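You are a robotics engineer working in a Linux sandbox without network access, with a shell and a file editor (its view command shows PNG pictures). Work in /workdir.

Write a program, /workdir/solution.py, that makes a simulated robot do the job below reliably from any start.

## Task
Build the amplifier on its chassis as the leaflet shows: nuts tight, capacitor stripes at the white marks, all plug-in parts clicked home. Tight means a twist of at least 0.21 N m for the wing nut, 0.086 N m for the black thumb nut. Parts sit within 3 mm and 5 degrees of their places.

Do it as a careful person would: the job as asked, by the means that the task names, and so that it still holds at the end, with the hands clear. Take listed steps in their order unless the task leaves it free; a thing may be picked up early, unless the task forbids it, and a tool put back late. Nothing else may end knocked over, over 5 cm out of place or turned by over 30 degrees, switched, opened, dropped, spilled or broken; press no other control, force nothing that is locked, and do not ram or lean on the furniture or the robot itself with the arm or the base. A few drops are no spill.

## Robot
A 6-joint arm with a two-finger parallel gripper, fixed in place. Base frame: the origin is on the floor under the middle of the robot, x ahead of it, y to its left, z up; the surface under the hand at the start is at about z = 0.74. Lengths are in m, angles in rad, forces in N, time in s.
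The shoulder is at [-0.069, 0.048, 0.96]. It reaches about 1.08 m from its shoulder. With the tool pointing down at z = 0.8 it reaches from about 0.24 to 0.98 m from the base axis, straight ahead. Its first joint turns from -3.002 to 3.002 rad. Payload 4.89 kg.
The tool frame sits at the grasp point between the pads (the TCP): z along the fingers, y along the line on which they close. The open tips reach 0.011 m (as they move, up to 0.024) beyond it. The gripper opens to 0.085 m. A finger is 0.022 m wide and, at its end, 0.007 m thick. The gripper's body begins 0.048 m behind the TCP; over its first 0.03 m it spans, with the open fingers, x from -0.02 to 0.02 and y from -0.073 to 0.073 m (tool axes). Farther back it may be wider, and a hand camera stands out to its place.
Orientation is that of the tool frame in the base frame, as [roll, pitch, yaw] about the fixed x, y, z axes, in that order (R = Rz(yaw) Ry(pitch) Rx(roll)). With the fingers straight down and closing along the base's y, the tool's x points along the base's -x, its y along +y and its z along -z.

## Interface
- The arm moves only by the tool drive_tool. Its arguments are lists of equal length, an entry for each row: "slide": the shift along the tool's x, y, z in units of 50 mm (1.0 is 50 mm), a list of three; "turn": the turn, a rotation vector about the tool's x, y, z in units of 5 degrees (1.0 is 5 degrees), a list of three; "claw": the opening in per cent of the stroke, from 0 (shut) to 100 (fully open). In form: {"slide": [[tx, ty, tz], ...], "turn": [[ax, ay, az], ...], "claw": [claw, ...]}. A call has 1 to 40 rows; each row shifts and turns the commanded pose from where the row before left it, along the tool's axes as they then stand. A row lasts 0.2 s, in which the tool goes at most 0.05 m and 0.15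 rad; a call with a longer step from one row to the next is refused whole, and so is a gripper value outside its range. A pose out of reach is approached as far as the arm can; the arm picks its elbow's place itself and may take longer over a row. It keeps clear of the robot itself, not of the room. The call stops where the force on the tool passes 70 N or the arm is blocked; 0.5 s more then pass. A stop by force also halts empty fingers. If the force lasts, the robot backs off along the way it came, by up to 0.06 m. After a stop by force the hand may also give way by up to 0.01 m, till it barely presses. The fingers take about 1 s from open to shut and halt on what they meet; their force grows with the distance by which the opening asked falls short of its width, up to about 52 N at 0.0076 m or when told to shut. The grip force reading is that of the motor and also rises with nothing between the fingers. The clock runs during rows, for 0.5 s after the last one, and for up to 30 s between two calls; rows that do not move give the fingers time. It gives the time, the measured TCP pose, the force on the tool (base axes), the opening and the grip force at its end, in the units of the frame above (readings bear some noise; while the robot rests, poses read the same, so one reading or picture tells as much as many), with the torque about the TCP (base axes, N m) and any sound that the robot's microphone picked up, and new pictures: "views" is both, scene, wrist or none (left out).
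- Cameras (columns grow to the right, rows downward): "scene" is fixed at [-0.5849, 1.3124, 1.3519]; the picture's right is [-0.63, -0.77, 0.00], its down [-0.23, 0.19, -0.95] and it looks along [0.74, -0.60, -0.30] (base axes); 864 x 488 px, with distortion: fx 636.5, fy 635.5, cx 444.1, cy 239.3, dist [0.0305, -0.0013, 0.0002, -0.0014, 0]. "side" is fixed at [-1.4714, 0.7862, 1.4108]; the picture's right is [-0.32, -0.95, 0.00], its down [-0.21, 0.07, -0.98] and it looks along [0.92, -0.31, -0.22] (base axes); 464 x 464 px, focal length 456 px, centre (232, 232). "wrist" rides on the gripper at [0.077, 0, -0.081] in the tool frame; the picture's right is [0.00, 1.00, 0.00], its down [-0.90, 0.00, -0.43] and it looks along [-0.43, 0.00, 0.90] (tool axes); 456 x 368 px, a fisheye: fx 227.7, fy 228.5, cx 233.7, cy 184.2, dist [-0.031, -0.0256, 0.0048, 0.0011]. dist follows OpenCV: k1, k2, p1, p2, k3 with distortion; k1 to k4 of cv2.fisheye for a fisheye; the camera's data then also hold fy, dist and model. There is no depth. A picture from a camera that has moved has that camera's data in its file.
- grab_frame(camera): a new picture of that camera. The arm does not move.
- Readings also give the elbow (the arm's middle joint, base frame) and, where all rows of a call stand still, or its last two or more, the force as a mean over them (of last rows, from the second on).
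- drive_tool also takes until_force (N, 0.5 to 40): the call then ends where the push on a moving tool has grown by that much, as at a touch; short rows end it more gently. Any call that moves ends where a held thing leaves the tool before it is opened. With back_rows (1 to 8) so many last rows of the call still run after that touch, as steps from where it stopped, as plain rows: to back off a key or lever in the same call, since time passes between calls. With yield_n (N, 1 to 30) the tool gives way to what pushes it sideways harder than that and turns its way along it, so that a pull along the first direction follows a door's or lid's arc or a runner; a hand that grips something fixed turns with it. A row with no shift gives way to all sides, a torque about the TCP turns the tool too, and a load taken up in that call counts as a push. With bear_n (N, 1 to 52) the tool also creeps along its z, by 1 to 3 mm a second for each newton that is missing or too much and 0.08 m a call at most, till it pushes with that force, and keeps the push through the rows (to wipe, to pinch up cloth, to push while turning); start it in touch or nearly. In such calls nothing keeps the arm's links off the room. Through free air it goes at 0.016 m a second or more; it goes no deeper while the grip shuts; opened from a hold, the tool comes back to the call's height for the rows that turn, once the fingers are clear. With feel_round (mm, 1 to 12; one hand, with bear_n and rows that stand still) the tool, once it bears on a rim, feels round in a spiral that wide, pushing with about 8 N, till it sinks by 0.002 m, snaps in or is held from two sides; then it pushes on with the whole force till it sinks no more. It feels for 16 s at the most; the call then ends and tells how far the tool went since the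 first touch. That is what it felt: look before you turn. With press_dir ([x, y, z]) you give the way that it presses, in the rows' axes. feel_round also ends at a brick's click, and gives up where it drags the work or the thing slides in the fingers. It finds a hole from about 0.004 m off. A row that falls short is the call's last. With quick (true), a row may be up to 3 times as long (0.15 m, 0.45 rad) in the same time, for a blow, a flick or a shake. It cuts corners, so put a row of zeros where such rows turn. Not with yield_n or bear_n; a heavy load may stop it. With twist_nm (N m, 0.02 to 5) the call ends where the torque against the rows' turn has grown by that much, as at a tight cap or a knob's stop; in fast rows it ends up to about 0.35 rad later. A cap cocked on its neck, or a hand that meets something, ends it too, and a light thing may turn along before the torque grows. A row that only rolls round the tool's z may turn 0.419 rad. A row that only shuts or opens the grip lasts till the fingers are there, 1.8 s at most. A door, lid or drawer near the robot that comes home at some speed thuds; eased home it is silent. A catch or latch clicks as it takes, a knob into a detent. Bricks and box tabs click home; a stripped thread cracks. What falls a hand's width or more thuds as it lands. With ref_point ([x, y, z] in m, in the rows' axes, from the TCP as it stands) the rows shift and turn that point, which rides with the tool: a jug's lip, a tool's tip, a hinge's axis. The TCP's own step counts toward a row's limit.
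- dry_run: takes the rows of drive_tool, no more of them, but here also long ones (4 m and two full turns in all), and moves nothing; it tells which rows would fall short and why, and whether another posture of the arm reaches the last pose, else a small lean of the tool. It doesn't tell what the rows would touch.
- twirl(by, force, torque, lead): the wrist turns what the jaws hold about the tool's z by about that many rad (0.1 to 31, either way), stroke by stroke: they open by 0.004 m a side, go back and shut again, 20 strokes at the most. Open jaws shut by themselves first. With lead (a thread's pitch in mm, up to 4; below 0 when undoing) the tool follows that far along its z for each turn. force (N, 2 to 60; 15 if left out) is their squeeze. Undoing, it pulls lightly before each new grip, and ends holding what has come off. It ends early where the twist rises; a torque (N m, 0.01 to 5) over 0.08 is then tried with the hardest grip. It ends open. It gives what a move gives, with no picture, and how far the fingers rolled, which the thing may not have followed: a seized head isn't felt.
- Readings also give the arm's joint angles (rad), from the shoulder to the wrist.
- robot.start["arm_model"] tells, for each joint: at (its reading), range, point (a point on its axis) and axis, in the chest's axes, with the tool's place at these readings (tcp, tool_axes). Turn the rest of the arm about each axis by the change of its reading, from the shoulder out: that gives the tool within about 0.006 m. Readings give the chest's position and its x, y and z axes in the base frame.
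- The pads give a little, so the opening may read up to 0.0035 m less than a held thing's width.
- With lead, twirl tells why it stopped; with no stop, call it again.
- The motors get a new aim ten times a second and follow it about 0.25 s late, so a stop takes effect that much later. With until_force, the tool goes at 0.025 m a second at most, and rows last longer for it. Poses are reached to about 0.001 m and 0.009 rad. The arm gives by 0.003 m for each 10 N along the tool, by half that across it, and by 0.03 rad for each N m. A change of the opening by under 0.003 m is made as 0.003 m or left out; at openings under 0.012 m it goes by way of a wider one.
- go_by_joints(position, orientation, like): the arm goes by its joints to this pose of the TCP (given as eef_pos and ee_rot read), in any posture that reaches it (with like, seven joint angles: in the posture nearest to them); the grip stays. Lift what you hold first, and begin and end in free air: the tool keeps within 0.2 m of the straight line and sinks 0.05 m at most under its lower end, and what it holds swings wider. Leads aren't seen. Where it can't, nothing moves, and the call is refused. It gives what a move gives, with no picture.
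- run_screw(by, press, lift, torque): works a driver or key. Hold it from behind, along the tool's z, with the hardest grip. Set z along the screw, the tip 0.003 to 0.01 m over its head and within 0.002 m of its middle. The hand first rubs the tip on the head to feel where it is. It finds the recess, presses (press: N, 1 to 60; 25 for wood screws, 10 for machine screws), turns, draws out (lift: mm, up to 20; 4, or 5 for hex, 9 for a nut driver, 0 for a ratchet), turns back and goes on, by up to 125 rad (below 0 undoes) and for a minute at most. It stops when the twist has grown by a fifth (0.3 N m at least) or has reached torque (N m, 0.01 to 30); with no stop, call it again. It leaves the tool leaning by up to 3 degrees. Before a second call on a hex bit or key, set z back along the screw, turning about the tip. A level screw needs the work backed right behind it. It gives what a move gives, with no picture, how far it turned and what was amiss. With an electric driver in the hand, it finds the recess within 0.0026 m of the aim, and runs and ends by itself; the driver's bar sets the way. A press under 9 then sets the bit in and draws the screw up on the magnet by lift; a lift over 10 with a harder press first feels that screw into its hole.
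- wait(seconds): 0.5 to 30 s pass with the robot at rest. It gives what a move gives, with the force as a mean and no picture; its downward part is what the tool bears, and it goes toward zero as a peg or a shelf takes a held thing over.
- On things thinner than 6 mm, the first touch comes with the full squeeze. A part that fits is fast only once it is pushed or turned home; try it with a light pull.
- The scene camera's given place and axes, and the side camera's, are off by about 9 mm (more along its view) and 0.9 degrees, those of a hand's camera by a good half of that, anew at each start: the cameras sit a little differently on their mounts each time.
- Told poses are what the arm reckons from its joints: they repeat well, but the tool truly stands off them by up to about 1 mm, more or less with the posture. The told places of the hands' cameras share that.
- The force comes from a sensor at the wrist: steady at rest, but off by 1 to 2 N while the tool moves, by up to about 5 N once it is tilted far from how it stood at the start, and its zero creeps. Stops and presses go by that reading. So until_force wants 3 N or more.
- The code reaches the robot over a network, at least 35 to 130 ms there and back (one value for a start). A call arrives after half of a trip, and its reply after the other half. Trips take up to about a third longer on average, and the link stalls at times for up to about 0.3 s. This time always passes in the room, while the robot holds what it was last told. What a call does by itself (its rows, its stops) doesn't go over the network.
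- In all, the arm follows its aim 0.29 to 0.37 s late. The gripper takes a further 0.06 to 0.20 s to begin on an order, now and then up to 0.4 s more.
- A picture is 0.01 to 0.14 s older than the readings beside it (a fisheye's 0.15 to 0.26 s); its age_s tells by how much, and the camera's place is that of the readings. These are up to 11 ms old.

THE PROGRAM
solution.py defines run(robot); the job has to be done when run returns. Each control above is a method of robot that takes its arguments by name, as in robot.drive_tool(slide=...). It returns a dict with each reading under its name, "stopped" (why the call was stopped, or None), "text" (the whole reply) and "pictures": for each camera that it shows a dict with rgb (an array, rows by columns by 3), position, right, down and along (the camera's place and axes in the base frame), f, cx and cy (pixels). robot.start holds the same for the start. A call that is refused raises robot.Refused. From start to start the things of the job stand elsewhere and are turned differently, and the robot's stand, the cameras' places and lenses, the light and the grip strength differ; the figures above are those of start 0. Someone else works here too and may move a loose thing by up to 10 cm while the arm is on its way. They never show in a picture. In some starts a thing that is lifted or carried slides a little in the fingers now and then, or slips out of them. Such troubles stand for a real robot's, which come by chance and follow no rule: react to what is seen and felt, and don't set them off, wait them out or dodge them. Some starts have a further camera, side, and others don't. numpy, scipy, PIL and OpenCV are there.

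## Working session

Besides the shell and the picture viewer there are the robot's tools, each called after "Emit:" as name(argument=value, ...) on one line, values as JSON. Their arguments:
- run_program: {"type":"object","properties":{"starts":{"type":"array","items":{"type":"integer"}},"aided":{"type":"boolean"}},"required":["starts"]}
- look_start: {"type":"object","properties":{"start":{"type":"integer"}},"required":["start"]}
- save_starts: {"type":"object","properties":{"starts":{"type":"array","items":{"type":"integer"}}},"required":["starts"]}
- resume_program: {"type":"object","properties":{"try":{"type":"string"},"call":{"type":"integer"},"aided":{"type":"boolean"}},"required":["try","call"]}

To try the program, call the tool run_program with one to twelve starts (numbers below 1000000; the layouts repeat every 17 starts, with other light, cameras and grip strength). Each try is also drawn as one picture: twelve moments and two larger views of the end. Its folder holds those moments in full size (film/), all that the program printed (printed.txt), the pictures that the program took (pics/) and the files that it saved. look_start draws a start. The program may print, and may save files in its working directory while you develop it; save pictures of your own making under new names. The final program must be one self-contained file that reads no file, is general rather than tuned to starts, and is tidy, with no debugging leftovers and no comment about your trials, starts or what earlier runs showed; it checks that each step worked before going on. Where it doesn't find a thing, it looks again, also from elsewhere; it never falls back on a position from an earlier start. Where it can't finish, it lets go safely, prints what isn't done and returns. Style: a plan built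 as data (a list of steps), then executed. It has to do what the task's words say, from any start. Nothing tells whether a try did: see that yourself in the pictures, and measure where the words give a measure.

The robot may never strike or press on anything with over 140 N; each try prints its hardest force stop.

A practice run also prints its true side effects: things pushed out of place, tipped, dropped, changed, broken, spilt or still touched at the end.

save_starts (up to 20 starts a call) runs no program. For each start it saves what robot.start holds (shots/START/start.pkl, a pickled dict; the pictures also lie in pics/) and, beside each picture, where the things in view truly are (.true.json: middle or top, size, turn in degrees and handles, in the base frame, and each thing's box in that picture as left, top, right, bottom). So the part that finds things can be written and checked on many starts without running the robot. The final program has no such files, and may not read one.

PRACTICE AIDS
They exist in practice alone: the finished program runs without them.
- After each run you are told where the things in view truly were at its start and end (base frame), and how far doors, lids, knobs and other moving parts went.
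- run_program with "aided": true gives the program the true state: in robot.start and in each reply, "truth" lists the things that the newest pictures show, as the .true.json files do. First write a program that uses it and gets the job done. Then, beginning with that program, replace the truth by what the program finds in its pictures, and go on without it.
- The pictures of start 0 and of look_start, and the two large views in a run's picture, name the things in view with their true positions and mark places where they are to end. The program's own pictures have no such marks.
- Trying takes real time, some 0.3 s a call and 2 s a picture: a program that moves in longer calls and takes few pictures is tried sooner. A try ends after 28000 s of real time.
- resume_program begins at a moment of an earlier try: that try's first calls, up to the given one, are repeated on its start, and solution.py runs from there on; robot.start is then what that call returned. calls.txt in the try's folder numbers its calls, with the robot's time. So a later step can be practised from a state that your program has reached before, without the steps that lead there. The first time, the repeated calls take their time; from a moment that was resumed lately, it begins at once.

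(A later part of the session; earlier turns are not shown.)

View /workdir/runs/075_start151/film.png

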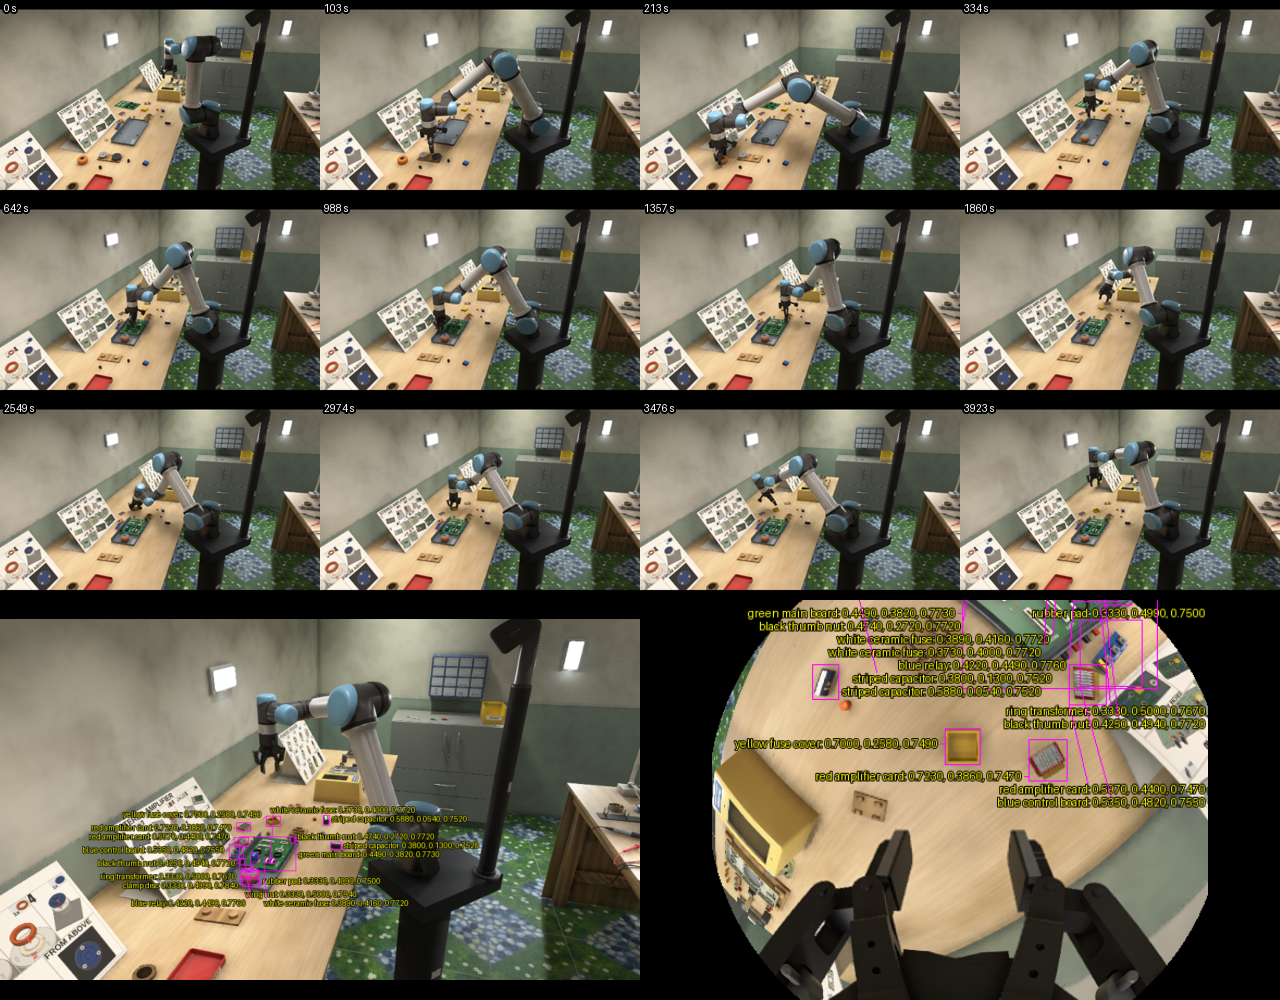

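```bash
cd /workdir && cat src/p30_models.py
```

```text
# ---------------------------------------------------------------- the kit (millimetres)

UPRIGHT, INVERTED = np.eye(4), turn(math.pi * X)
X_UP, X_DOWN = turn(-90 * DEG * Y), turn(90 * DEG * Y)
Y_UP = turn(90 * DEG * X)
SPINS = 24


class Grip:
    """Two opposite faces of a part: the axis through them, their distance and their extent.

    The pads must cover the least share of that extent. A grip with a cost is a makeshift for a
    part that lies far off or close to another. One with a dip is for faces so low that the tips
    may bear on what the part lies on.
    """

    def __init__(self, axis, width, corner, opposite, least=0.25, cost=0.0, dip=0.0):
        self.axis, self.width, self.least, self.cost, self.dip = axis, width * MM, least, cost, dip * MM
        self.opening = min(STROKE, self.width + 0.007)
        steps = [np.linspace(a, b, 1 if a == b else 7) for a, b in zip(corner, opposite)]
        self.patch = np.array(list(itertools.product(*steps))) * MM


@dataclass(eq=False)
class Kind:
    """A part's frame has its origin under its middle and z along the way it is put on.

    colours: the paints to look out for; stances: the ways it can rest; twins: how many turns about
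    z leave it the same; two_ended: so does turning it over; cylinder: it can be gripped from all
    round; rests: how high over the bench it may be laid out; sure: the merit that close views of
    it must reach; squeeze: how far under its width the fingers are told to shut; tilts: the angles
    about x (degrees) from which it rights itself; tumbles: more ways it can rest after a fall;
    cradled: what it rests on is as wide as itself, so the fingers have to stay over that.
    """
    name: str
    colours: str
    solids: list
    grips: list = ()
    stances: tuple = (UPRIGHT,)
    twins: int = 1
    two_ended: bool = False
    cylinder: bool = False
    rests: tuple = (0.0,)
    sure: float = 0.5
    squeeze: float = 0.01
    tilts: tuple = (0,)
    tumbles: tuple = ()
    cradled: bool = False

    def __post_init__(self):
        self.corners = np.vstack([solid.corners for solid in self.solids])
        self.middle = (self.corners.min(0) + self.corners.max(0)) / 2
        self.radius = lengths(self.corners - self.middle).max()
        self.skin = np.vstack([solid.edges(np.ones(3), 0.014)[0] for solid in self.solids])
        self.core = np.vstack([solid.middle + share * (solid.corners - solid.middle)
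                               for solid in self.solids for share in (0.45, 0.8)])

    def middle_at(self, pose):
        return carry(pose, self.middle)

    def lowest(self, pose):
        return carry(pose, self.corners)[:, 2].min()

    def highest(self, pose):
        return carry(pose, self.corners)[:, 2].max()

    def resting(self, orientation, place, level):
        """The pose with this orientation whose middle is over a place and that rests on a level."""
        pose = shift(*-self.middle_at(orientation)) @ orientation
        return shift(place[0], place[1], level - self.lowest(pose)) @ pose

    def turned_over(self, pose):
        return pose @ turned_about(UPRIGHT, self.middle * Z, math.pi * X)

    def same_as(self, pose):
        """All poses in which the part fills the same place."""
        ends = [pose] + [self.turned_over(pose)] * self.two_ended
        return [end @ turn(k * math.tau / self.twins * Z) for end in ends for k in range(self.twins)]


DARK, PALE = 'black navy', 'steel grey white fins paper chassis'
STUDS = [(x, y) for x in (-96, 96) for y in (-61, 61)]
BOARD_X, BOLT_X = 47, -118
WING_OUTLINE = np.array([(1.2, 5), (8.7, 5), (15.8, 11), (15.6, 16), (6, 16)])
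STRIPE = [(5.8, -2.65), (11.7, -4.85), (12.5, 0), (11.7, 4.85), (5.8, 2.65)]
STRIPE_TOP = 40.2
POTS = (-20, 5, 30)

CHASSIS = Kind('chassis', 'chassis', [
    Solid('chassis', (323, 163), (4, 8.2), sharp=False),
    Solid('chassis', (323.8, 3), (4, 38.7), (0, 80.7)),
    Solid('chassis', (323.8, 3), (4, 17.2), (0, -80.7)),
    *[Solid('chassis', (3, 158.4), (4, 17.2), (x, 0)) for x in (-160.4, 160.4)],
    *[Solid('brass', 9.3, (8, 20), (BOARD_X + x, y)) for x, y in STUDS],
    *[Solid('steel', 3.5, (20, 27.5), (BOARD_X + x, y)) for x, y in STUDS],
    Solid('steel', 3.2, (8, 53), (BOLT_X, 0)),
    *[Solid(paint, 9.4, (82.2, 93.8), (27.9, 50 + 24 * k), axis=1)
      for k, paint in enumerate(('red', 'black', 'red', 'black'))]])
PAD = Kind('rubber pad', DARK, [Solid('black', 56, (0, 4), bore=6.3)],
           [Grip(Y, 56, (0, 0, 0), (0, 0, 4), dip=1.5)],
           twins=SPINS, two_ended=True, cylinder=True, rests=(0.02, 0.0), sure=0.7, squeeze=0.006)
RING = Kind('ring transformer', 'orange red', [
    Solid('orange', 57.5, (0.6, 29.3), bore=10, sharp=False), Solid('black', 23.4, (0, 29.9), bore=7.6)],
    [Grip(Y, 57.5, (0, 0, 8), (0, 0, 22))], twins=SPINS, two_ended=True, cylinder=True)
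DISC = Kind('clamp disc', PALE, [Solid('steel', 48, (0, 4), bore=6.2)],
            [Grip(Y, 48, (0, 0, 0), (0, 0, 4), dip=1.5)],
            twins=SPINS, two_ended=True, cylinder=True, rests=(0.02, 0.0), sure=0.6, squeeze=0.006)
WING_NUT = Kind('wing nut', PALE, [
    Solid('steel', 12, (0, 9), bore=4), Solid('steel', WING_OUTLINE, (-1.75, 1.75), axis=1),
    Solid('steel', WING_OUTLINE[::-1] * (1, -1), (-1.75, 1.75), axis=1)],
    [Grip(X, 32, (0, -4, 11.5), (0, 4, 15.5), least=0.7),
     Grip(X, 32, (0, -1.5, 11.5), (0, 1.5, 15.5), least=0.5, cost=2),
     *[Grip(turn(skew * DEG * Z)[:3, 0], 32, (0, -3.5, 8.5), (0, 3.5, 18.5), least=0.95, cost=2, dip=3.8)
       for skew in (-8, 8)],
     Grip(Z, 16, (-8, -1.5, 8), (8, 1.5, 8), least=0.8, cost=2),
     Grip(Y, 3.5, (-8, 0, 11), (8, 0, 16), least=0.6, cost=2)],
    (*[Y_UP @ turn(roll * DEG * Z) for roll in (-16, 16, 0)], turn(124 * DEG * X), UPRIGHT),
    twins=2, sure=0.36, tilts=(0, -15, 15, -30, 30), tumbles=(INVERTED,))
BOARD = Kind('main board', 'green', [
    Solid('green', (210, 140), (0, 2)),
    *[Solid('black', 32, (2, 10), (-15, y), bore=26) for y in (-40, 40)],
    *[Solid('white', (5, 10), (2, 10), (3, y)) for y in (-40, 40)],
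    Solid('fins', (20, 12), (2, 26), (-15, 0)),
    Solid('black', (36, 20), (2, 8), (-66, 28), bore=(30, 14)),
    Solid('black', (38, 38), (2, 5), (-66, -30)),
    *[Solid('steel', size, (5, top), (-66 + end * x, fuse + y)) for end in (-1, 1) for fuse in (-41, -19)
      for size, top, x, y in (((6, 2.9), 12.3, 13, -5.2), ((6, 2.9), 12.3, 13, 5.2),
                              ((6, 6.5), 9, 13, 0), ((2.2, 7.2), 11.9, 17.8, 0))],
    *[Solid('white', (10, 48), (2, 10), (x, 30), bore=(3, 41)) for x in (30, 68)],
    *[Solid('white', (15, 29), (2, 7), (x, -34), bore=(9, 23)) for x in (22, 74)]],
    [Grip(Y, 12, (-25, 0, 10), (-5, 0, 26)), Grip(X, 20, (-15, -6, 10), (-15, 6, 26))])
THUMB_NUT = Kind('thumb nut', DARK, [
    Solid('black', 8.8, (0, 8.4), bore=4.3), Solid('black', 15.2, (8.4, 18.6)),
    Solid('black', 13.2, (18.6, 20), bore=4.3)],
    [Grip(Y, 15.6, (0, 0, 8.5), (0, 0, 20)), Grip(Z, 20, (-3, -3, 10), (3, 3, 10), cost=2)],
    (X_UP, UPRIGHT, INVERTED), twins=SPINS, cylinder=True, sure=0.77)
FUSE = Kind('fuse', PALE, [
    Solid('white', 5.8, (6.7, 25.3)), Solid('steel', 6.2, (0, 6.7)), Solid('steel', 6.2, (25.3, 32))],
    [Grip(Z, 32, (-2, -2, 16), (2, 2, 16)), Grip(Y, 6, (-2, 0, 14), (2, 0, 18), cost=2)], (X_UP,),
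    twins=SPINS, two_ended=True, cylinder=True, rests=(0.01, 0.0), squeeze=0.005, cradled=True)
RELAY = Kind('relay', 'blue', [
    Solid('black', (28.8, 12.8), (0, 3.5)), Solid('blue', (28.3, 12), (3.5, 26.3))],
    [Grip(X, 29, (0, -6, 8), (0, 6, 27)), Grip(Y, 13, (-10, 0, 8), (10, 0, 27)),
     Grip(Z, 26.6, (-8, -5, 13.3), (8, 5, 13.3), cost=2)],
    (Y_UP, UPRIGHT, X_UP, INVERTED), twins=2)
COVER = Kind('fuse cover', 'yellow gold', [Solid('yellow', (44.8, 44.8), (0, 18.4))],
             [Grip(Y, 45, (-10, 0, 4), (10, 0, 19))], twins=4, tumbles=(X_UP, INVERTED))
CAPACITOR = Kind('capacitor', f'{DARK} {PALE}', [
    Solid('navy', 23.9, (0, 39)), Solid('navy', 25, (4, 4.01), sharp=False),
    Solid('white', STRIPE, (1.5, STRIPE_TOP))],
    [Grip(Y, 24.4, (0, 0, 10), (0, 0, 40)), Grip(Z, 40, (-6, -6, 20), (6, 6, 20), cost=2)],
    (X_UP, UPRIGHT, INVERTED), cylinder=True, sure=0.3)
CARD = Kind('amplifier card', f'red gold {PALE}', [
    Solid('gold', (2, 40.3), (0.1, 8.6)), Solid('red', (2, 50.1), (8.6, 43.6)),
    Solid('fins', (3, 38.2), (15.6, 43.5), (2.5, 0)), Solid('black', (2.6, 16), (20, 36), (-2.3, 0)),
    *[Solid('fins', (6.6, 1.4), (15.6, 43.5), (7.3, 4.6 * k), sharp=abs(k) == 4) for k in range(-4, 5)]],
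    [Grip(Y, 38, (4, 0, 20), (10.5, 0, 40)), Grip(Y, 50, (-1, 0, 20), (1, 0, 40), cost=2),
     Grip(Z, 43.6, (-1, -8, 21.8), (1, 8, 21.8), cost=2)], (X_UP, X_DOWN), sure=0.35)
CONTROL = Kind('control board', 'blue', [
    Solid('blue', (80, 30), (9, 11)), Solid('yellow', (7, 22), (11, 21), (-35, 0)),
    *[Solid('black', (8, 22), (0, 9), (x, 0)) for x in (-26, 26)],
    *[Solid('steel', (13, 13), (11, 18.4), (x, 0)) for x in POTS],
    *[Solid('steel', 6, (18.4, 31), (x, 0)) for x in POTS]],
    [Grip(Y, 13, (-1, 0, 12.5), (11, 0, 18.4)), Grip(X, 6, (5, 0, 20), (5, 0, 31), cost=2),
     Grip(X, 80, (0, -12, 10), (0, 12, 10), cost=2)],
    sure=0.4, tilts=(0, -30, 30), tumbles=tuple(turn(roll * DEG * X) for roll in (-124, -68, 68, 124)))
GREY_KNOB, ORANGE_KNOB = (
    Kind(f'{paint} knob', colours,
         [Solid(paint, 15.6, (0, 10.4), bore=6.4), Solid(paint, 14.4, (10.4, 14.9))],
         [Grip(Y, 16, (0, 0, 2), (0, 0, 12)), Grip(Z, 15, (-4, -4, 7.5), (4, 4, 7.5), cost=2)],
         twins=SPINS, cylinder=True, tilts=(0, 15, 30), tumbles=(X_UP, INVERTED))
    for paint, colours in (('grey', f'navy {PALE}'), ('orange', 'orange red')))

CARD_RACK = Kind('card rack', 'wood', [
    Solid('wood', (90, 64), (0, 8)),
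    *[Solid('wood', (9.6, 48.5), (8, 16), (x, 0), bore=(3, 42)) for x in (-27.5, 17.5)],
    *[Solid('wood', (6, 24), (8, 24), (x, 0)) for x in (-19.7, 25.3)]])
FUSE_RACK = Kind('fuse rack', 'wood', [
    Solid('wood', (40, 60), (0, 5)),
    *[Solid('wood', size, (5, top), (x, y + aside)) for x in (-13, 13) for y in (-16, 16)
      for size, top, aside in (((6, 3), 13, -5.3), ((6, 3), 13, 5.3), ((6, 7.5), 9, 0))]])
STAND = Kind('stand of pad and disc', 'wood', [
    Solid('wood', (138, 60), (0, 8)), *[Solid('wood', 28, (8, 20), (x, 0)) for x in (-42.5, 42.5)]])
LEAFLET = Kind('leaflet', 'paper', [Solid('paper', [(0, 0), (190, 0), (146, 265)], (-212, 212), axis=0)])
```

```bash
cd /workdir && cat src/p90_job.py
```

```text
# ---------------------------------------------------------------- fitting parts

PITCH = 0.8 * MM
# Pushes (N): by the pads' friction, with the open tips on a part's ledge, and with the shut tips.
PUSH_IN_GRIP, PUSH_ON_LEDGE, PUSH_WITH_TIPS = 31, 46, 50


@dataclass
class Wrench:
    """How the fingers turn a nut: their gap on it, shut on it and clear of it, the height of their
    tips over its base, and the twist to reach (N m), which is well over what counts as tight."""
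    width: float
    squeeze: float
    opening: float
    height: float
    twist: float


WRENCHES = {WING_NUT: Wrench(0.0035, 0.0, 0.039, 0.0105, 0.32),
            THUMB_NUT: Wrench(0.0156, 0.006, 0.0205, 0.013, 0.12)}


@dataclass
class Step:
    """A part goes to a seat in the frame of a base. Heights over the seat (mm): at entry, it would
    meet a rim if it were off; at rest, it comes to bear if it is not."""
    name: str
    method: str
    kind: Kind
    base: Kind
    seat: np.ndarray
    entry: float
    rest: float = 0.0
    lean: float = 0.02


class Builder:
    """Carries out steps. Each method ends with the part fitted, or raises a Setback."""

    def __init__(self, robot, plan):
        counts = {step.kind: sum(other.kind is step.kind for other in plan) for step in plan}
        self.pilot = Pilot(robot)
        self.scout = Scout(self.pilot, counts)
        self.handler = Handler(self.pilot, self.scout)
        self.arm, self.world, self.planner = self.pilot.arm, self.pilot.world, self.pilot.planner

    def do(self, step):
        base = self.world.fitted(step.base)
        self.scout.record_assembly()
        self.handler.fetch(step.kind, above(base.pose @ step.seat, step.rest * MM), step.lean)
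        part, seat = self.pilot.held, inverse(base.pose) @ above(self.handler.move.goal, -step.rest * MM)
        getattr(self, step.method)(step, base, seat)
        if step.kind is not WING_NUT:
            part.pose = base.pose @ seat
        part.fitted = True

    def line_up(self, step, base, seat):
        """Holds the part over its seat and measures both in one picture. Returns the seat's pose."""
        self.pilot.travel(above(base.pose @ seat @ self.pilot.hold, max(step.entry + 5, 20) * MM))
        self.arm.follow([], rest=1)
        view = self.arm.look()
        held = (step.kind.solids, self.handler.measure_hold(view))
        pose, fit = fit_pose([view], base.kind.solids, base.pose,
                             around=[held, *self.world.scene(base.middle, [base], 0.2)])
        if fit < 0:
            raise Setback(f'the {base.kind.name} is not where it was')
        self.world.move_assembly(base, pose)
        self.arm.go_exactly(above(base.pose @ seat @ self.pilot.hold, (step.entry + 2) * MM))
        return base.pose @ seat

    def height_over(self, goal):
        """How high the held part is over its goal, in millimetres."""
        return (self.handler.held_pose[2, 3] - goal[2, 3]) / MM

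    def bring_in(self, step, base, seat):
        """Lowers the held part over its bolt or pins, till it rests."""
        goal, highest = self.line_up(step, base, seat), step.rest + min(3.0, 0.55 * (step.entry - step.rest))
        self.handler.sink((step.entry - step.rest + 6) * MM, 4, 0.002)
        if highest < self.height_over(goal) < step.entry + 1.5:
            self.handler.feel_round(8)
        if not step.rest - 3 < self.height_over(goal) < highest:
            raise Setback(f'the {step.kind.name} stopped {self.height_over(goal):.1f} mm over its seat')
        return goal

    def lay(self, step, base, seat):
        self.bring_in(step, base, seat)
        self.handler.let_go()

    def plug(self, step, base, seat):
        """Pushes a part in. Only one that has passed its socket's rim gets more than a grip's push."""
        goal, handler = self.line_up(step, base, seat), self.handler

        def on_rim():
            return not handler.snapped and self.height_over(goal) > step.entry - 2.5

        handler.sink((step.entry + 3) * MM, PUSH_IN_GRIP, 0.002)
        if on_rim():
            handler.feel_round(PUSH_IN_GRIP)
        handler.ease()
        if on_rim() or not handler.snapped and self.height_over(goal) < -1:
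            raise Setback(f'the {step.kind.name} stopped {self.height_over(goal):.1f} mm over its seat')
        if step.kind is CONTROL and not handler.snapped:
            handler.sink(0.003, PUSH_ON_LEDGE, 0.002)
            if not handler.snapped:
                raise Setback('the control board does not click home')
        part = handler.let_go()
        if not handler.snapped:
            handler.press(part, np.r_[goal[:2, 3], step.kind.highest(goal)], PUSH_WITH_TIPS, 0.002)

    def clip_in(self, step, base, seat):
        """A fuse has hardly any play between its end stops. So it comes down off its middle, which
        gets one end into its clip, slides up to that end's stop, and is then pressed home."""
        handler = self.handler
        goal = self.line_up(step, base, shift(0.0012) @ seat)
        handler.sink((step.entry + 3) * MM, 20, 0.002)
        if self.height_over(goal) > step.entry + 3:
            raise Setback(f'the fuse stopped {self.height_over(goal):.1f} mm over its seat')
        if not handler.snapped:
            handler.shove(-base.pose[:3, 0], 0.0032, 14)
        fuse, seated = handler.let_go(), base.pose @ seat
        if not handler.snapped:
            handler.press(fuse, np.r_[FUSE.middle_at(seated)[:2], FUSE.highest(seated)], 22, 0.001)

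    def screw_on(self, step, base, seat):
        goal = self.bring_in(step, base, seat)
        nut = self.handler.let_go()
        nut.pose[2, 3] = goal[2, 3]
        wrench, thread = WRENCHES[nut.kind], step.rest * MM / PITCH * math.tau
        turned, tight = self.tighten(nut, wrench, thread)
        self.arm.grip(wrench.opening)
        self.handler.withdraw()
        if not tight or turned < 0.7 * thread:
            trouble = Setback if turned < 1 else Impasse
            raise trouble(f'the {nut.kind.name} is not home and tight after {turned / math.tau:.1f} turns')

    def stroke(self, nut, wrench):
        """The tool's pose on the seated nut, and the widest span of rolls, half a turn at most."""
        tips = place_of(nut.pose) + (wrench.height + tip_depth(wrench.width) - tip_depth(wrench.opening)) * Z
        tool, rolls, room = self.planner.rolls_over(tips, wrench.opening, nut)
        spans = [(rolls[first], rolls[last]) for first, last in itertools.combinations(range(len(rolls)), 2)
                 if rolls[last] - rolls[first] < math.pi + 0.01 and room[first:last + 1].min() > 0]
        if not spans:
            raise Setback(f'there is no room to turn the {nut.kind.name}')
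        return tool, *max(spans, key=lambda span: span[1] - span[0] - 0.01 * abs(span[0] + span[1]))

    def tighten(self, nut, wrench, thread):
        """Turns a nut down a thread (rad) by strokes. Returns how far it went and whether it is tight.

        A quick stroke ends where the twist rises. That takes the load off, so the twist is then
        built up again in small steps, till it lasts, or has often peaked far over its mark.
        """
        arm, (tool, first, last) = self.arm, self.stroke(nut, wrench)

        def roll_of(pose):
            return heading((inverse(tool) @ pose)[:3, 0])

        def on_nut():
            return above(tool, max(0, thread - turned) * PITCH / math.tau) @ turn(roll * Z)

        def rolled(angle):
            return [arm.aim @ turn(angle * part * Z) for part in (0.5, 1)]

        roll = first + (roll_of(nut.pose) - first) % math.pi * (nut.kind is WING_NUT)
        turned, wary, peaks = 0.0, 0, 0
        self.pilot.travel(above(on_nut(), 0.03), wrench.opening)
        if not self.pilot.go_warily(on_nut()):
            return turned, False
        slack = arm.steady_twist()
        arm.grip(wrench.squeeze)
        for _ in range(250):
            if abs(arm.gap - wrench.width) > 0.003 or turned > 1.6 * thread:
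                break
            if wary:
                arm.follow(rolled(min(last - roll, 0.08))[1:], rest=1, loaded=True)
            else:
                arm.follow(rolled(last - roll), pace=0.12, rest=1, loaded=True, twist_nm=wrench.twist)
            turned, roll = turned + roll_of(arm.pose) - roll, roll_of(arm.pose)
            nut.pose = nut.pose @ turn((roll_of(nut.pose) - roll) * Z)
            snug = 'torque' in (arm.stopped or '') or arm.twist - slack > 0.55 * wrench.twist
            if wary and arm.twist - slack > 1.5 * wrench.twist:
                peaks += 1
                if peaks > 5 or arm.steady_twist() - slack > wrench.twist:
                    return turned, True
            wary = 4 if snug else max(0, wary - 1)
            if roll > last - 0.03:
                arm.grip(wrench.opening)
                back, roll = first - roll, first
                if not arm.follow([*rolled(back), on_nut()], pace=0.12):
                    break
                arm.grip(wrench.squeeze)
        return turned, False

    def attempt(self, action, *arguments, times=10):
        """Repeats an action that meets with setbacks, and returns whether it came off."""
        try:
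            for _ in range(times):
                try:
                    action(*arguments)
                    return True
                except Setback as setback:
                    print(f'Setback: {setback}.')
                self.clear_up()
        except Impasse as impasse:
            print(f'Giving up: {impasse}.')
        return False

    def clear_up(self):
        for _ in range(3):
            try:
                return self.handler.recover()
            except Setback as setback:
                print(f'Setback while clearing up: {setback}.')
        raise Impasse('the hand does not get clear')

    def leave(self):
        """Lets go of what may still be held, as low as can be, and takes the hand clear."""
        if self.pilot.held:
            self.pilot.go_warily(above(self.arm.aim, self.world.level - self.arm.aim[2, 3]))
            self.arm.grip(self.handler.move.opening)
        self.arm.follow([above(self.arm.aim, max(0, HIGH - 0.06 - self.arm.aim[2, 3]))], pace=0.02, rest=2)


# ---------------------------------------------------------------- the job, as the leaflet shows it

def at(x, y, z, stance=UPRIGHT):
    return shift(x * MM, y * MM, z * MM) @ stance


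PLAN = [
    Step('rubber pad on the bolt', 'lay', PAD, CHASSIS, at(BOLT_X, 0, 8), entry=45, rest=2),
    Step('ring transformer on the pad', 'lay', RING, CHASSIS, at(BOLT_X, 0, 12), entry=41),
    Step('clamp disc on the transformer', 'lay', DISC, CHASSIS, at(BOLT_X, 0, 42), entry=11, rest=2),
    Step('wing nut', 'screw_on', WING_NUT, CHASSIS, at(BOLT_X, 0, 46), entry=7.3, rest=5),
    Step('main board on the studs', 'lay', BOARD, CHASSIS, at(BOARD_X, 0, 20), entry=9, lean=LEAN_LIMIT),
    Step('back thumb nut', 'screw_on', THUMB_NUT, CHASSIS, at(BOARD_X - 96, 61, 22), entry=7.3, rest=5),
    Step('front thumb nut', 'screw_on', THUMB_NUT, CHASSIS, at(BOARD_X + 96, -61, 22), entry=7.3, rest=5),
    Step('back fuse', 'clip_in', FUSE, BOARD, at(-50, -19, 12.2, X_UP), entry=4.5, rest=2.6),
    Step('front fuse', 'clip_in', FUSE, BOARD, at(-50, -41, 12.2, X_UP), entry=4.5, rest=2.6),
    Step('relay', 'plug', RELAY, BOARD, at(-66, 28, 2), entry=6),
    Step('fuse cover', 'plug', COVER, BOARD, at(-66, -30, 2.5), entry=10),
    Step('back capacitor', 'plug', CAPACITOR, BOARD, at(-15, 40, 2.5), entry=8.5),
    Step('front capacitor', 'plug', CAPACITOR, BOARD, at(-15, -40, 2.5), entry=8.5),
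    Step('left amplifier card', 'plug', CARD, BOARD, at(30, 30, 2.5), entry=8.5, lean=LEAN_LIMIT),
    Step('right amplifier card', 'plug', CARD, BOARD, at(68, 30, 2.5), entry=8.5, lean=LEAN_LIMIT),
    Step('control board', 'plug', CONTROL, BOARD, at(46, -34, 2.5), entry=5),
    Step('left grey knob', 'plug', GREY_KNOB, CONTROL, at(POTS[0], 0, 21.3), entry=10),
    Step('middle grey knob', 'plug', GREY_KNOB, CONTROL, at(POTS[1], 0, 21.3), entry=10),
    Step('orange knob', 'plug', ORANGE_KNOB, CONTROL, at(POTS[2], 0, 21.3), entry=10),
]


def run(robot):
    builder, left = Builder(robot, PLAN), list(PLAN)
    if builder.attempt(builder.scout.take_stock, times=2):
        while left and builder.attempt(builder.do, left[0]):
            print(f'Done: {left.pop(0).name}.')
    builder.leave()
    print('Not done: ' + ', '.join(step.name for step in left) + '.' if left else 'The amplifier is built.')
```

```bash
cd /workdir && cat src/p80_handler.py src/p75_scout.py
```

```text
# ---------------------------------------------------------------- handling parts

# The arm's stiffness (N/m) against what the hand presses on.
STIFFNESS = 3000
# How far a part is expected to sit from where it was gripped, and may slide or spin (tool axes).
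IN_HAND = (0.0015, 0.0005, 0.0005, 0.004, 0.005, 0.01)
SLIDING = (0.005, 0.0005, 0.005, 0.02, 0.25, 0.02)
SPINNING = (0.0015, 0.0003, 0.0005, 0.004, 0.005, 0.3)


class Handler:
    """Takes parts up, lowers them by feel and lets them go."""

    def __init__(self, pilot, scout):
        self.pilot, self.scout = pilot, scout
        self.arm, self.world, self.planner = pilot.arm, pilot.world, pilot.planner
        self.move = None
        self.unloaded = 0.0

    @property
    def held_pose(self):
        return self.arm.pose @ inverse(self.pilot.hold)

    @property
    def push(self):
        return self.arm.force[2] - self.unloaded

    @property
    def snapped(self):
        return 'snap' in self.arm.heard

    def holds(self):
        width = self.move.width
        return max(0.0012, width - 0.004) < self.arm.gap < width + 0.002 and not self.arm.lost

    def choose(self, kind, goal, lean):
        """A part, its views, its first move to a goal, and how often it is put down on the way.

        That is None for a move that merely gets it out of a fix. A fallen part is put down once
        and looked at anew, unless it is too flat to be picked up more often than need be.
        """
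        order = (0, 1, 2) if self.scout.fall is None or kind in (BOARD, PAD, DISC) else (1, 2, 0)
        for thing, views in self.scout.find(kind):
            for stops in order:
                if move := self.planner.route(thing, goal, lean, stops):
                    return thing, views, move, stops
            if move := self.planner.way_out(thing):
                return thing, views, move, None
            if thing.fell and thing.merit > kind.sure + 0.25:
                self.drag_clear(thing)
                raise Setback(f'the {kind.name} lay too hemmed in to be gripped')
        raise Setback(f'no {kind.name} is to be seen with room to grip it')

    def fetch(self, kind, goal, lean):
        """Takes a part so that it can go to a goal, if need be after turning or moving it."""
        for _ in range(6):
            thing, views, move, stops = self.choose(kind, goal, lean)
            self.take(thing, move, views)
            if stops == 0:
                return
            self.set_down(move.goal)
            if stops is None:
                self.scout.lose_track(thing)
        raise Setback(f'the {kind.name} cannot be taken so that it fits')

    def take(self, thing, move, views):
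        thing.pose, self.move = move.source, move
        move.hold = move.hold @ shift(0, 0, -thing.shy)
        self.pilot.travel(above(thing.pose @ move.hold, HOVER), move.opening)
        last = self.arm.look()
        self.scout.refit(thing, views + [last])
        fit = Edges(last, thing.kind.solids, thing.pose, self.world.around(thing)).score()
        if fit < -0.4 or length(as_six(inverse(move.source) @ thing.pose)[3:]) > 20 * DEG:
            raise Setback(f'the {thing.kind.name} does not lie as it did')
        tool = thing.pose @ move.hold
        self.pilot.go([above(tool, HOVER)])
        try:
            self.pilot.hold = self.close_on(thing, tool)
        except Setback:
            self.world.snags.append(tool)
            self.scout.lose_track(thing)
            raise
        self.world.things.remove(thing)
        self.pilot.held, thing.handled = thing, True
        self.scout.fall, self.world.snags = None, []
        self.pilot.go([above(self.arm.aim, HOVER)], pace=0.02, rest=1)
        if thing.kind is FUSE and not thing.shy and self.scout.rack_came_up(thing.pose, self.held_pose):
            thing.shy = MM
            raise Setback('the rack has come up with the fuse')

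    def close_on(self, thing, tool):
        """Goes down to a pose of the tool, grips and lifts a little. Returns the hold."""
        free = self.pilot.go_warily(above(tool, 0.004))
        unloaded = self.arm.force[2]
        if not (free and self.arm.follow([tool], pace=0.002, rest=2)):
            raise Setback(f'the fingers met something over the {thing.kind.name}')
        # The pads centre and square the part; along them, it stays where it was.
        hold = self.move.hold @ nudge(as_six(inverse(tool) @ self.arm.pose) * (1, 0, 1, 0, 1, 0))
        self.arm.grip(self.move.width - thing.kind.squeeze)
        self.arm.follow([], rest=3, loaded=True)
        if self.holds():
            self.arm.follow([above(self.arm.aim, 0.005)], pace=0.002, rest=3, loaded=True)
        if self.holds():
            if unloaded - self.arm.force[2] < 8:
                return hold
            self.arm.follow([tool], pace=0.002, rest=1)
        self.arm.grip(self.move.opening)
        raise Setback(f'the {thing.kind.name} does not come up in the fingers')

    def measure_hold(self, view):
        """Corrects the hold by a view, and returns the part's pose."""
        part, axes = self.pilot.held, view.tool[:3, :3]
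        if not self.holds():
            raise Setback(f'the {part.kind.name} has left the fingers')
        expected = view.tool @ inverse(self.pilot.hold)
        around = self.world.scene(place_of(expected), within=0.15)
        if part.kind is CAPACITOR:
            guesses = [expected @ turn(spin * Z) for spin in (-0.5, 0, 0.5)]
            spun, _ = max((fit_pose([view], part.kind.solids, guess, SPINNING, around, WIDE_TO_FINE, axes)
                           for guess in guesses), key=lambda option: option[1])
            expected = expected @ turn(heading((inverse(expected) @ spun)[:3, 0]) * Z)
        pose, fit = fit_pose([view], part.kind.solids, expected, IN_HAND, around, axes=axes)
        slid, better = fit_pose([view], part.kind.solids, expected, SLIDING, around, WIDE_TO_FINE, axes)
        before, after = (view.pixels(carry(either, part.kind.corners)) for either in (pose, slid))
        if better > fit + 0.25 and lengths(after - before).max() > 2:
            self.pilot.hold = inverse(slid) @ view.tool
            raise Setback(f'the {part.kind.name} has slid in the fingers')
        self.pilot.hold = inverse(pose) @ view.tool
        return pose

    def sink(self, depth, limit, step):
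        """Goes down in steps till a snap or a push over the limit, or for a depth through free air."""
        self.arm.follow([], rest=3)
        self.unloaded, self.arm.heard = self.arm.force[2], ''
        floor = self.arm.pose[2, 3] - depth
        for _ in range(int((depth + 2 * limit / STIFFNESS) / step) + 3):
            self.pilot.go([above(self.arm.aim, -step)], rest=3, loaded=True)
            if self.snapped or self.push > limit or self.arm.pose[2, 3] < floor:
                break

    def ease(self):
        """Takes all but a light touch off what the hand presses on."""
        for _ in range(3):
            if self.push > 5:
                eased = above(self.arm.aim, (self.push - 3) / STIFFNESS)
                self.arm.follow([eased], pace=0.004, rest=3, loaded=True)

    def shove(self, way, reach, limit):
        """Slides a part along a level way till it meets a stop, and takes that load off."""
        self.ease()
        start, unloaded, load = place_of(self.arm.pose), self.arm.force, 0.0
        for _ in range(int((reach + 1.5 * limit / STIFFNESS) / MM) + 1):
            self.pilot.go([shift(*way * MM) @ self.arm.aim], rest=3, loaded=True)
            load = (unloaded - self.arm.force) @ way
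            if load > limit or (place_of(self.arm.pose) - start) @ way > reach:
                break
        self.pilot.go([shift(*-way * load / STIFFNESS) @ self.arm.aim], pace=0.002, rest=3, loaded=True)

    def feel_round(self, force):
        """Rubs the held part on the rim that it rests on, till it drops in."""
        self.ease()
        self.arm.follow([], rest=1, bear_n=force, feel_round=3, press_dir=(-self.arm.aim[2, :3]).tolist())
        self.arm.follow([], rest=3, loaded=True)

    def withdraw(self):
        self.pilot.go([above(self.arm.aim, 0.004)], pace=0.002)
        self.pilot.go([above(self.arm.aim, HOVER)], pace=0.02, rest=1)

    def let_go(self):
        """Releases the held part where it is, and returns it."""
        self.ease()
        part = self.pilot.held
        part.pose, part.likeness, part.merit = self.held_pose, 2.0, None
        self.arm.grip(self.move.opening)
        self.pilot.held = None
        self.world.add(part)
        self.withdraw()
        return part

    def set_down(self, pose):
        tool = pose @ self.pilot.hold
        self.pilot.travel(above(tool, HOVER))
        if self.pilot.go_warily(above(tool, 0.005)):
            self.sink(0.008, 2, 0.001)
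        else:
            self.unloaded = self.arm.force[2]
        self.let_go()

    def bear_on(self, part, top, limit, step):
        """Pushes with the shut finger tips on a part, till a little under a point on its top."""
        tool, rolls, room = self.planner.rolls_over(top, 0, part)
        best = (np.minimum(room, 0.003) - 0.0002 * np.abs(rolls)).argmax()
        if room[best] < 0:
            raise Setback(f'there is no room to press the {part.kind.name}')
        proud = max(0, part.kind.highest(part.pose) - top[2]) + 0.003
        tool = above(tool @ turn(rolls[best] * Z), proud)
        self.pilot.travel(above(tool, 0.025), 0.0)
        self.arm.grip(0)
        self.pilot.go_warily(tool)
        self.sink(proud + 0.002, limit, step)

    def drag_clear(self, part):
        """Draws a part away from what hems it in, with the tips lightly on its top."""
        self.bear_on(part, np.r_[part.middle[:2], part.kind.highest(part.pose)], 2.5, 0.001)
        self.shove(self.planner.way_into_open(part), 0.02, 8)
        self.withdraw()
        self.scout.lose_track(part)
        self.world.things.remove(part)

    def press(self, part, top, limit, step):
        """Presses a part whose top is to come to a point, till it snaps."""
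        self.bear_on(part, top, limit, step)
        self.ease()
        self.withdraw()
        if not self.snapped:
            self.scout.lose_track(part)
            raise Setback(f'the {part.kind.name} does not click home')

    def recover(self):
        """Gets the hand clear after a setback, and puts back what it still holds."""
        empty = self.arm.lost or self.arm.gap < self.arm.claw / 100 * STROKE + 0.0015
        if self.pilot.held and empty:
            self.pilot.held, self.scout.fall = None, place_of(self.arm.pose)
        lifted = above(self.arm.aim, 0.06)
        free = self.arm.kinematics.joints(lifted) is None or self.pilot.go_warily(lifted, 14)
        if self.pilot.held and free:
            self.set_down(self.move.source)
        elif self.pilot.held:
            self.unloaded = self.arm.force[2]
            self.let_go()
# ---------------------------------------------------------------- finding things

# Places of the camera in the chassis's frame: (x, y) for a survey of the bench round it, for a
# closer sweep and for the assembly; (x, y, height, yaw, lean) for finding how it sits on the hand.
SURVEY = [(-0.4, -0.15), (-0.15, -0.17), (0.1, -0.17), (0.35, -0.17), (0.55, -0.15),
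          (0.5, 0.08), (0.3, 0.08), (0, 0.02), (-0.35, 0.05)]
SWEEP = [(side * x, y) for side, y in ((1, -0.25), (-1, -0.08), (1, 0.1)) for x in np.linspace(-0.6, 0.6, 8)]
OVER_ASSEMBLY = [(-0.09, -0.05), (0.07, -0.05)]
BEFORE_ASSEMBLY = [(0, -0.08), (-0.1, -0.12), (0.1, -0.12)]
GAUGING = [(0, -0.05, 0.2, 0, 0), (0.1, 0, 0.17, 1.5, 0), (-0.1, 0, 0.17, -1.5, 0),
           (0, -0.16, 0.15, 0, 0.5), (0.024, 0.018, 0.19, 2.2, -0.3), (-0.024, 0.018, 0.19, -2.2, -0.3)]
BIG = [BOARD, PAD, DISC, RING, COVER, CONTROL, CARD, CAPACITOR, CARD_RACK]
SMALL = [RELAY, FUSE, WING_NUT, THUMB_NUT, ORANGE_KNOB, GREY_KNOB]
SIGHT = np.array([-0.35, 0, 0.937])


def camera_at(point, yaw, lean=0.0):
    """The pose of the tool that puts its camera at a point."""
    tool = pointing_down((0, 0, 0), yaw, lean)
    return shift(*point - carry(tool, place_of(CAMERA_IN_TOOL))) @ tool


class Scout:
    """Looks for things with the hand camera and enters them in the world.

    fall is where the hand was when it lost a part, as long as that part is not picked up again.
    A fallen part shows against earlier views: records of the assembly, and those of the stock.
    misses are the kinds and places of sightings that close views did not bear out.
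    """

    def __init__(self, pilot, counts):
        self.pilot, self.counts = pilot, counts
        self.arm, self.world, self.planner = pilot.arm, pilot.world, pilot.planner
        self.chassis = None
        self.fall, self.records, self.stock, self.misses = None, [], [], []

    def take_stock(self):
        self.pilot.go([above(self.arm.aim, max(0, HIGH - self.arm.aim[2, 3]))])
        overview = self.find_chassis()
        self.stock = self.survey(SURVEY, 0.33)
        views = self.stock + [overview]
        self.map_bench(views)
        self.gauge_lens(overview)
        self.map_bench(views)
        for kinds in [[kind] for kind in BIG] + [SMALL]:
            self.enter(views, kinds)
        self.enter_stand()

    def enter_stand(self):
        """The stand is as pale as the bench, but the two parts on its posts tell where it is."""
        posts = [thing.middle for thing in self.world.things
                 if thing.kind in (PAD, DISC) and thing.middle[2] > self.world.level + 0.01]
        if len(posts) == 2 and abs(length(posts[1] - posts[0]) - 0.085) < 0.006:
            place = shift(*np.mean(posts, 0)[:2], self.world.level)
            self.world.add(Thing(STAND, place @ turn(heading(posts[1] - posts[0]) * Z)))

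    def within_reach(self, tool):
        """The tool's pose, drawn towards the robot as far as needed; None if that does not help."""
        inward = np.r_[unit(self.arm.kinematics.base[:2] - tool[:2, 3]), 0]
        for step in np.arange(0, 0.3, 0.015):
            if self.planner.view_posture(shift(*step * inward) @ tool) is not None:
                return shift(*step * inward) @ tool
        return None

    def find_chassis(self):
        """Looks round from high up, and returns a view from over the chassis."""
        for out, bearing in itertools.product((0.42, 0.62), (35, -15, 80, -60, 120, -105, 160, -150)):
            place = self.arm.kinematics.base + out * turn(bearing * DEG * Z)[:3, 0]
            tool = self.within_reach(camera_at(np.r_[place[:2], HIGH + 0.08], bearing * DEG))
            guess = None if tool is None else chassis_guess(self.pilot.look_from(tool))
            if guess is None:
                continue
            yaw = heading(place_of(guess))
            eye = place_of(guess) + carry(turn(yaw * Z), (-0.08, 0, 0.4))
            tool = self.within_reach(camera_at(eye, yaw))
            if tool is None:
                continue
            view = self.pilot.look_from(tool)
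            guess = chassis_guess(view)
< truncated lines 310-355 >
...long, fuses = self.arm.look(), turn(heading(source[:3, 2]) * Z), [(FUSE.solids, lifted)]
        return fit(lifted[2, 3] - source[2, 3]) > max(-0.2, fit(0) - 0.3)

    def lose_track(self, thing):
        """Notes that a part may have moved or toppled where it was left."""
        thing.fell, self.fall = True, thing.middle

    def revisit(self, earlier_views):
        views = []
        for earlier in earlier_views:
            if self.pilot.can_reach(earlier.tool):
                views.append(self.pilot.look_from(earlier.tool))
                views[-1].earlier = earlier
        return views

    def map_bench(self, views):
        relief = Relief(views, self.chassis.pose)
        leaflet = relief.leaflet()
        self.world.start_from(relief)
        self.world.add(self.chassis)
        if leaflet is not None:
            self.world.add(Thing(LEAFLET, leaflet))

    def gauge_lens(self, overview):
        views, frame = [overview], self.chassis.pose
        for x, y, height, yaw, lean in GAUGING:
            for more in (0, 0.03, 0.06, 0.09):
                tool = camera_at(carry(frame, (x, y, height + more)), heading(frame[:3, 1]) + yaw, lean)
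                if self.planner.view_posture(tool) is not None:
                    views.append(self.pilot.look_from(tool))
                    break
        self.chassis.pose = fit_lens(self.arm.lens, views, CHASSIS.solids, frame)
        if np.median([Edges(view, CHASSIS.solids, self.chassis.pose).score() for view in views]) < 0.35:
            self.arm.lens.error = np.eye(4)
            raise Setback('the views of the chassis do not agree')

    def enter(self, views, kinds):
        """Enters the likeliest sightings of some kinds, as many of each as are still missing."""
        def free(point, margin=0.002):
            return (self.world.on_bench(point) and length(point - self.chassis.middle) < 0.75
                    and not any(length((thing.middle - point)[:2]) < 0.008 if thing.doubted
                                else thing.covers(point, margin)
                                for thing in self.world.things if thing.kind not in (CARD_RACK, STAND)))

        def missed(kind, pose):
            return sum(other is kind and length(place - kind.middle_at(pose)) < 0.02 + kind.radius
                       for other, place in self.misses)

        around = [(CHASSIS.solids, self.chassis.pose)]
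        found = [Thing(kind, pose, likeness=likeness - 0.08 * missed(kind, pose))
                 for kind in kinds for rest in kind.rests
                 for likeness, pose in sightings(views, kind, self.world.level + rest, free, around)]
        for thing in sorted(found, key=lambda thing: -thing.likeness):
            known = sum(other.kind is thing.kind and not other.doubted for other in self.world.things)
            if thing.likeness > 0.25 and known < self.counts.get(thing.kind, 1) and free(thing.middle, 0.004):
                self.world.things = [other for other in self.world.things
                                     if not (other.doubted and other.covers(thing.middle, 0.01))]
                self.world.add(thing)

    def suspects(self, views, kind):
        """What looks like a part that fell, be it on the bench or on other things; best first."""
        others = [thing for thing in self.world.things if thing.fitted or not (thing.doubted or thing.fell)]
        scene, found = [(thing.kind.solids, thing.pose) for thing in others], []
        built = [(thing.kind.solids, thing.pose) for thing in others if thing.fitted]
        decks = [(deck, level) for deck, level in self.world.decks() if deck.covers(self.fall, 0.2)]
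        stances = kind.stances + kind.tumbles
        for deck, level in [(None, self.world.level), *decks]:
            def wanted(point):
                if deck:
                    return deck.covers(point, 0.5 * kind.radius)
                return (self.world.on_bench(point) and not self.chassis.covers(point, 0)
                        and length((point - self.fall)[:2]) < 0.4)

            def hints(view, *sought):
                if view.earlier is None:
                    return [point for point in patches(view, *sought)
                            if not any(thing.covers(point, 0) for thing in others)]
                return changes(view, *sought, () if view.earlier in self.records else built)

            for _, pose in sightings(views, kind, level, wanted, scene, hints, stances)[:8]:
                judges = best_views(views, kind.middle_at(pose), 3)
                if judges:
                    merit, _ = borne_out(judges, kind, pose, ASKEW, scene)
                    likeness = (merit - length((place_of(pose) - self.fall)[:2])
                                - 0.2 * len(self.world.snags_at(kind.middle_at(pose))))
                    found.append(Thing(kind, pose, likeness=likeness, handled=True, fell=True))
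        seen = [other for other in others if other.kind is kind]
        for thing in sorted(found, key=lambda thing: -thing.likeness):
            if all(length((other.middle - thing.middle)[:2]) > 0.6 * kind.radius for other in seen):
                seen.append(thing)
                yield thing

    def look_closely(self, thing, lean, yaw=None):
        """A close view of a thing with about this lean, and heading if one is given; or None."""
        point, options = thing.middle, []
        roll = self.arm.reply['joint angles'][-1]
        distance = 0.165 + 0.5 * max(0, thing.kind.radius - 0.03)
        headings = np.arange(24) * 15 * DEG
        for towards, tilt, more in itertools.product(headings, (0, 0.25, 0.5, 0.75), (0, 0.05)):
            tool = pointing_down((0, 0, 0), towards, tilt)
            eye = point - (distance + more) * tool[:3, :3] @ SIGHT
            tool = camera_at(eye, towards, tilt)
            angles = self.planner.view_posture(tool)
            if angles is not None:
                line = point + np.outer(np.arange(0.02, 0.12, 0.008), unit(eye - point))
                hidden = self.world.room(line, 0.006, [thing]).min() < 0
                astray = 0.1 * abs(angles[5] - roll) if yaw is None else abs(wrapped(towards - yaw))
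                cost = 2 * abs(tilt - lean) + 10 * more + astray + 0.04 * angles[5] ** 2 + 2 * hidden
                options.append((cost, tool))
        for _, tool in sorted(options, key=lambda option: option[0])[:12]:
            if self.pilot.can_reach(tool):
                return self.pilot.look_from(tool)
        return None

    def identify(self, thing, views):
        """Corrects a thing's kind and pose by what views show in its place, and sets its merit."""
        around, found = self.world.around(thing), []
        for kind in SMALL if thing.kind in SMALL and not thing.handled else [thing.kind]:
            for rest, stance in itertools.product(kind.rests, kind.stances):
                level = self.world.level + rest
                likeness, pose = recognise_in_turn(views, kind, thing.middle, level, 0.008, around, [stance])
                pose, fit = fit_pose(views, kind.solids, pose, around=around)
                found.append((likeness + fit - clash(kind, pose, around), fit, kind, pose))
        thing.merit, fit, thing.kind, thing.pose = max(found, key=lambda option: option[0])
        if len(views) > 1:
            askew, better = fit_pose(views, thing.kind.solids, thing.pose, ASKEW, around, WIDE_TO_FINE)
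            thing.merit += max(0, better - fit - 0.15)
            if better > fit + 0.3 and length(as_six(inverse(thing.pose) @ askew)[3:]) > 6 * DEG:
                thing.pose = askew

    def locate(self, thing, views):
        """Finds how a part lies that may be on or against something else, and sets its merit."""
        kind, point = thing.kind, thing.middle
        around, reach = self.world.around(thing), 0.006 + 0.3 * kind.radius
        merit, pose = borne_out(views, kind, thing.pose, ASKEW, around)
        found = [(merit - 0.15, pose)]
        levels = [level for deck, level in self.world.decks()
                  if deck is not thing and deck.covers(point, kind.radius)]
        if not self.chassis.covers(point, -kind.radius):
            levels.append(self.world.level)
        stable = kind.stances + kind.tumbles
        for stances in (stable, tumbled(kind))[:len(views)]:
            guesses = [recognise_in_turn(views, kind, point, level, reach, around, [stance])
                       for stance, level in itertools.product(stances, levels)]
            for _, guess in sorted(guesses, key=lambda guess: -guess[0])[:10]:
                if stances is stable:
                    found.append(borne_out(views, kind, guess, ON_LEVEL, around))
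                if len(views) > 1:
                    merit, pose = borne_out(views, kind, guess, ASKEW, around)
                    found.append((merit - 0.15, pose))
            thing.merit, thing.pose = max(found, key=lambda option: option[0])
            if thing.merit > kind.sure + 0.45:
                break

    def refit(self, thing, views):
        """Refines the pose of a thing that is known well."""
        around = self.world.around(thing)
        if thing.kind is CAPACITOR:
            thing.pose = by_stripe(views, thing.pose)
        thing.pose, _ = fit_pose(views, thing.kind.solids, thing.pose, around=around)
        if thing.kind is CAPACITOR:
            thing.pose = by_stripe(views, thing.pose)

    def examine(self, thing):
        """Looks at a thing from above and aslant, and returns the views."""
        def bare(point):
            return all(paints_at(view, point) == BENCH for view in views)

        kind, pose, views = thing.kind, thing.pose, [self.look_closely(thing, 0)]
        if views[0] is None:
            thing.merit = 0.0
            return []
        judge = self.locate if thing.fell else self.identify
        judge(thing, views)
        yaw = heading(thing.middle - views[0].eye) + math.copysign(1.5, self.arm.reply['joint angles'][-1])
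        if abs(thing.pose[2, 2]) < 0.5 and kind.cylinder and (kind is CAPACITOR or thing.fell):
            yaw = heading(thing.pose[:3, 2])
        views += filter(None, [self.look_closely(thing, 0.5, yaw + more) for more in (0, math.pi)])
        judge(thing, views)
        if thing.doubted and not (thing.fell or bare(thing.middle)):
            self.locate(thing, views)
        thing.pose = above(thing.pose, max(0, self.world.level - thing.kind.lowest(thing.pose)))
        if thing.kind is CAPACITOR:
            self.refit(thing, views)
        if not thing.doubted:
            self.accept(thing, views)
        elif not thing.fell:
            self.misses.append((kind, kind.middle_at(pose)))
            if thing.merit < 0.6 * thing.kind.sure:
                thing.kind, thing.pose = kind, pose
            if bare(thing.middle):
                self.world.things.remove(thing)
            elif kind in SMALL:
                self.world.disclaim(thing)
            self.enter(views, [kind])
        return views

    def accept(self, thing, views):
        """Gives a thing its place, and refines the poses of its neighbours."""
        for rival in self.world.rivals(thing):
            self.world.things.remove(rival)
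        if not thing.fell:
            self.world.claim(thing)
        for other in self.world.things:
            if (other is not thing and not other.fitted and other.kind is not LEAFLET
                    and other.covers(thing.middle, thing.kind.radius + 0.035)):
                pose, fit = fit_pose(views, other.kind.solids, other.pose, ON_LEVEL,
                                     self.world.around(other), WIDE_TO_FINE)
                if fit > 0.15:
                    other.pose = pose

    def searches(self):
        """Sets of views, ever more thorough."""
        if self.fall is None:
            yield self.survey(SURVEY, 0.3, 0.5)
        else:
            nearest = sorted(self.stock, key=lambda view: length(view.eye - self.fall))
            yield self.revisit(nearest[:3] + self.records)
            yield self.revisit(nearest[3:])
        yield self.survey(SWEEP, 0.22)

    def candidates(self, kind):
        """What may be a part of this kind: things that are known, then what searches turn up, then
        what may have been mistaken or wrongly doubted."""
        def known(wanted, count):
            for _ in range(count):
                things = [thing for thing in self.world.things
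                          if not thing.fitted and thing not in tried and wanted(thing)]
                if things:
                    tried.append(max(things, key=lambda thing: thing.likeness))
                    yield tried[-1]

        tried, alike = [], SMALL if kind in SMALL else [kind]
        yield from known(lambda thing: thing.kind is kind and not thing.doubted, 6)
        for views in self.searches():
            for _ in range(2):
                self.enter(views, [kind])
                yield from known(lambda thing: thing.kind is kind and not thing.doubted, 2)
            yield from known(lambda thing: thing.kind in alike and thing.merit is None, 12)
            doubted = [thing for thing in self.world.things if thing.kind in alike and thing.doubted]
            yield from sorted(doubted, key=lambda thing: -thing.merit)[:2]

    def fallen_candidates(self, kind):
        """What may be the part that fell: what was last taken for it, and what searches turn up."""
        last = [thing for thing in self.world.things if thing.fell and not thing.fitted]
        elusive = [thing for thing in last if len(self.world.snags_at(thing.middle)) > 1]
        yield from (thing for thing in last if thing not in elusive)
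        for views in self.searches():
            yield from itertools.islice(self.suspects(views, kind), 3)
            while elusive:
                yield elusive.pop()

    def confirm(self, thing, kind, share=1.0):
        """Close views of a thing, if they bear out its kind with a share of the usual merit."""
        self.world.things = [thing] + [other for other in self.world.things if other is not thing
                                       and (other.fitted or not (other.fell and thing.fell))]
        views = self.examine(thing)
        return views if thing.kind is kind and thing.merit >= share * kind.sure else None

    def find(self, kind):
        """The loose parts of this kind that close views bear out, each with those views.

        A fallen part may lie half hidden, so the best of the doubted ones comes last.
        """
        doubted = []
        for thing in self.candidates(kind) if self.fall is None else self.fallen_candidates(kind):
            if views := self.confirm(thing, kind):
                yield thing, views
            elif thing.fell and thing.kind is kind:
                doubted.append(thing)
        for thing in sorted(doubted, key=lambda thing: -thing.merit)[:1]:
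            if views := self.confirm(thing, kind, 0.6):
                yield thing, views
```

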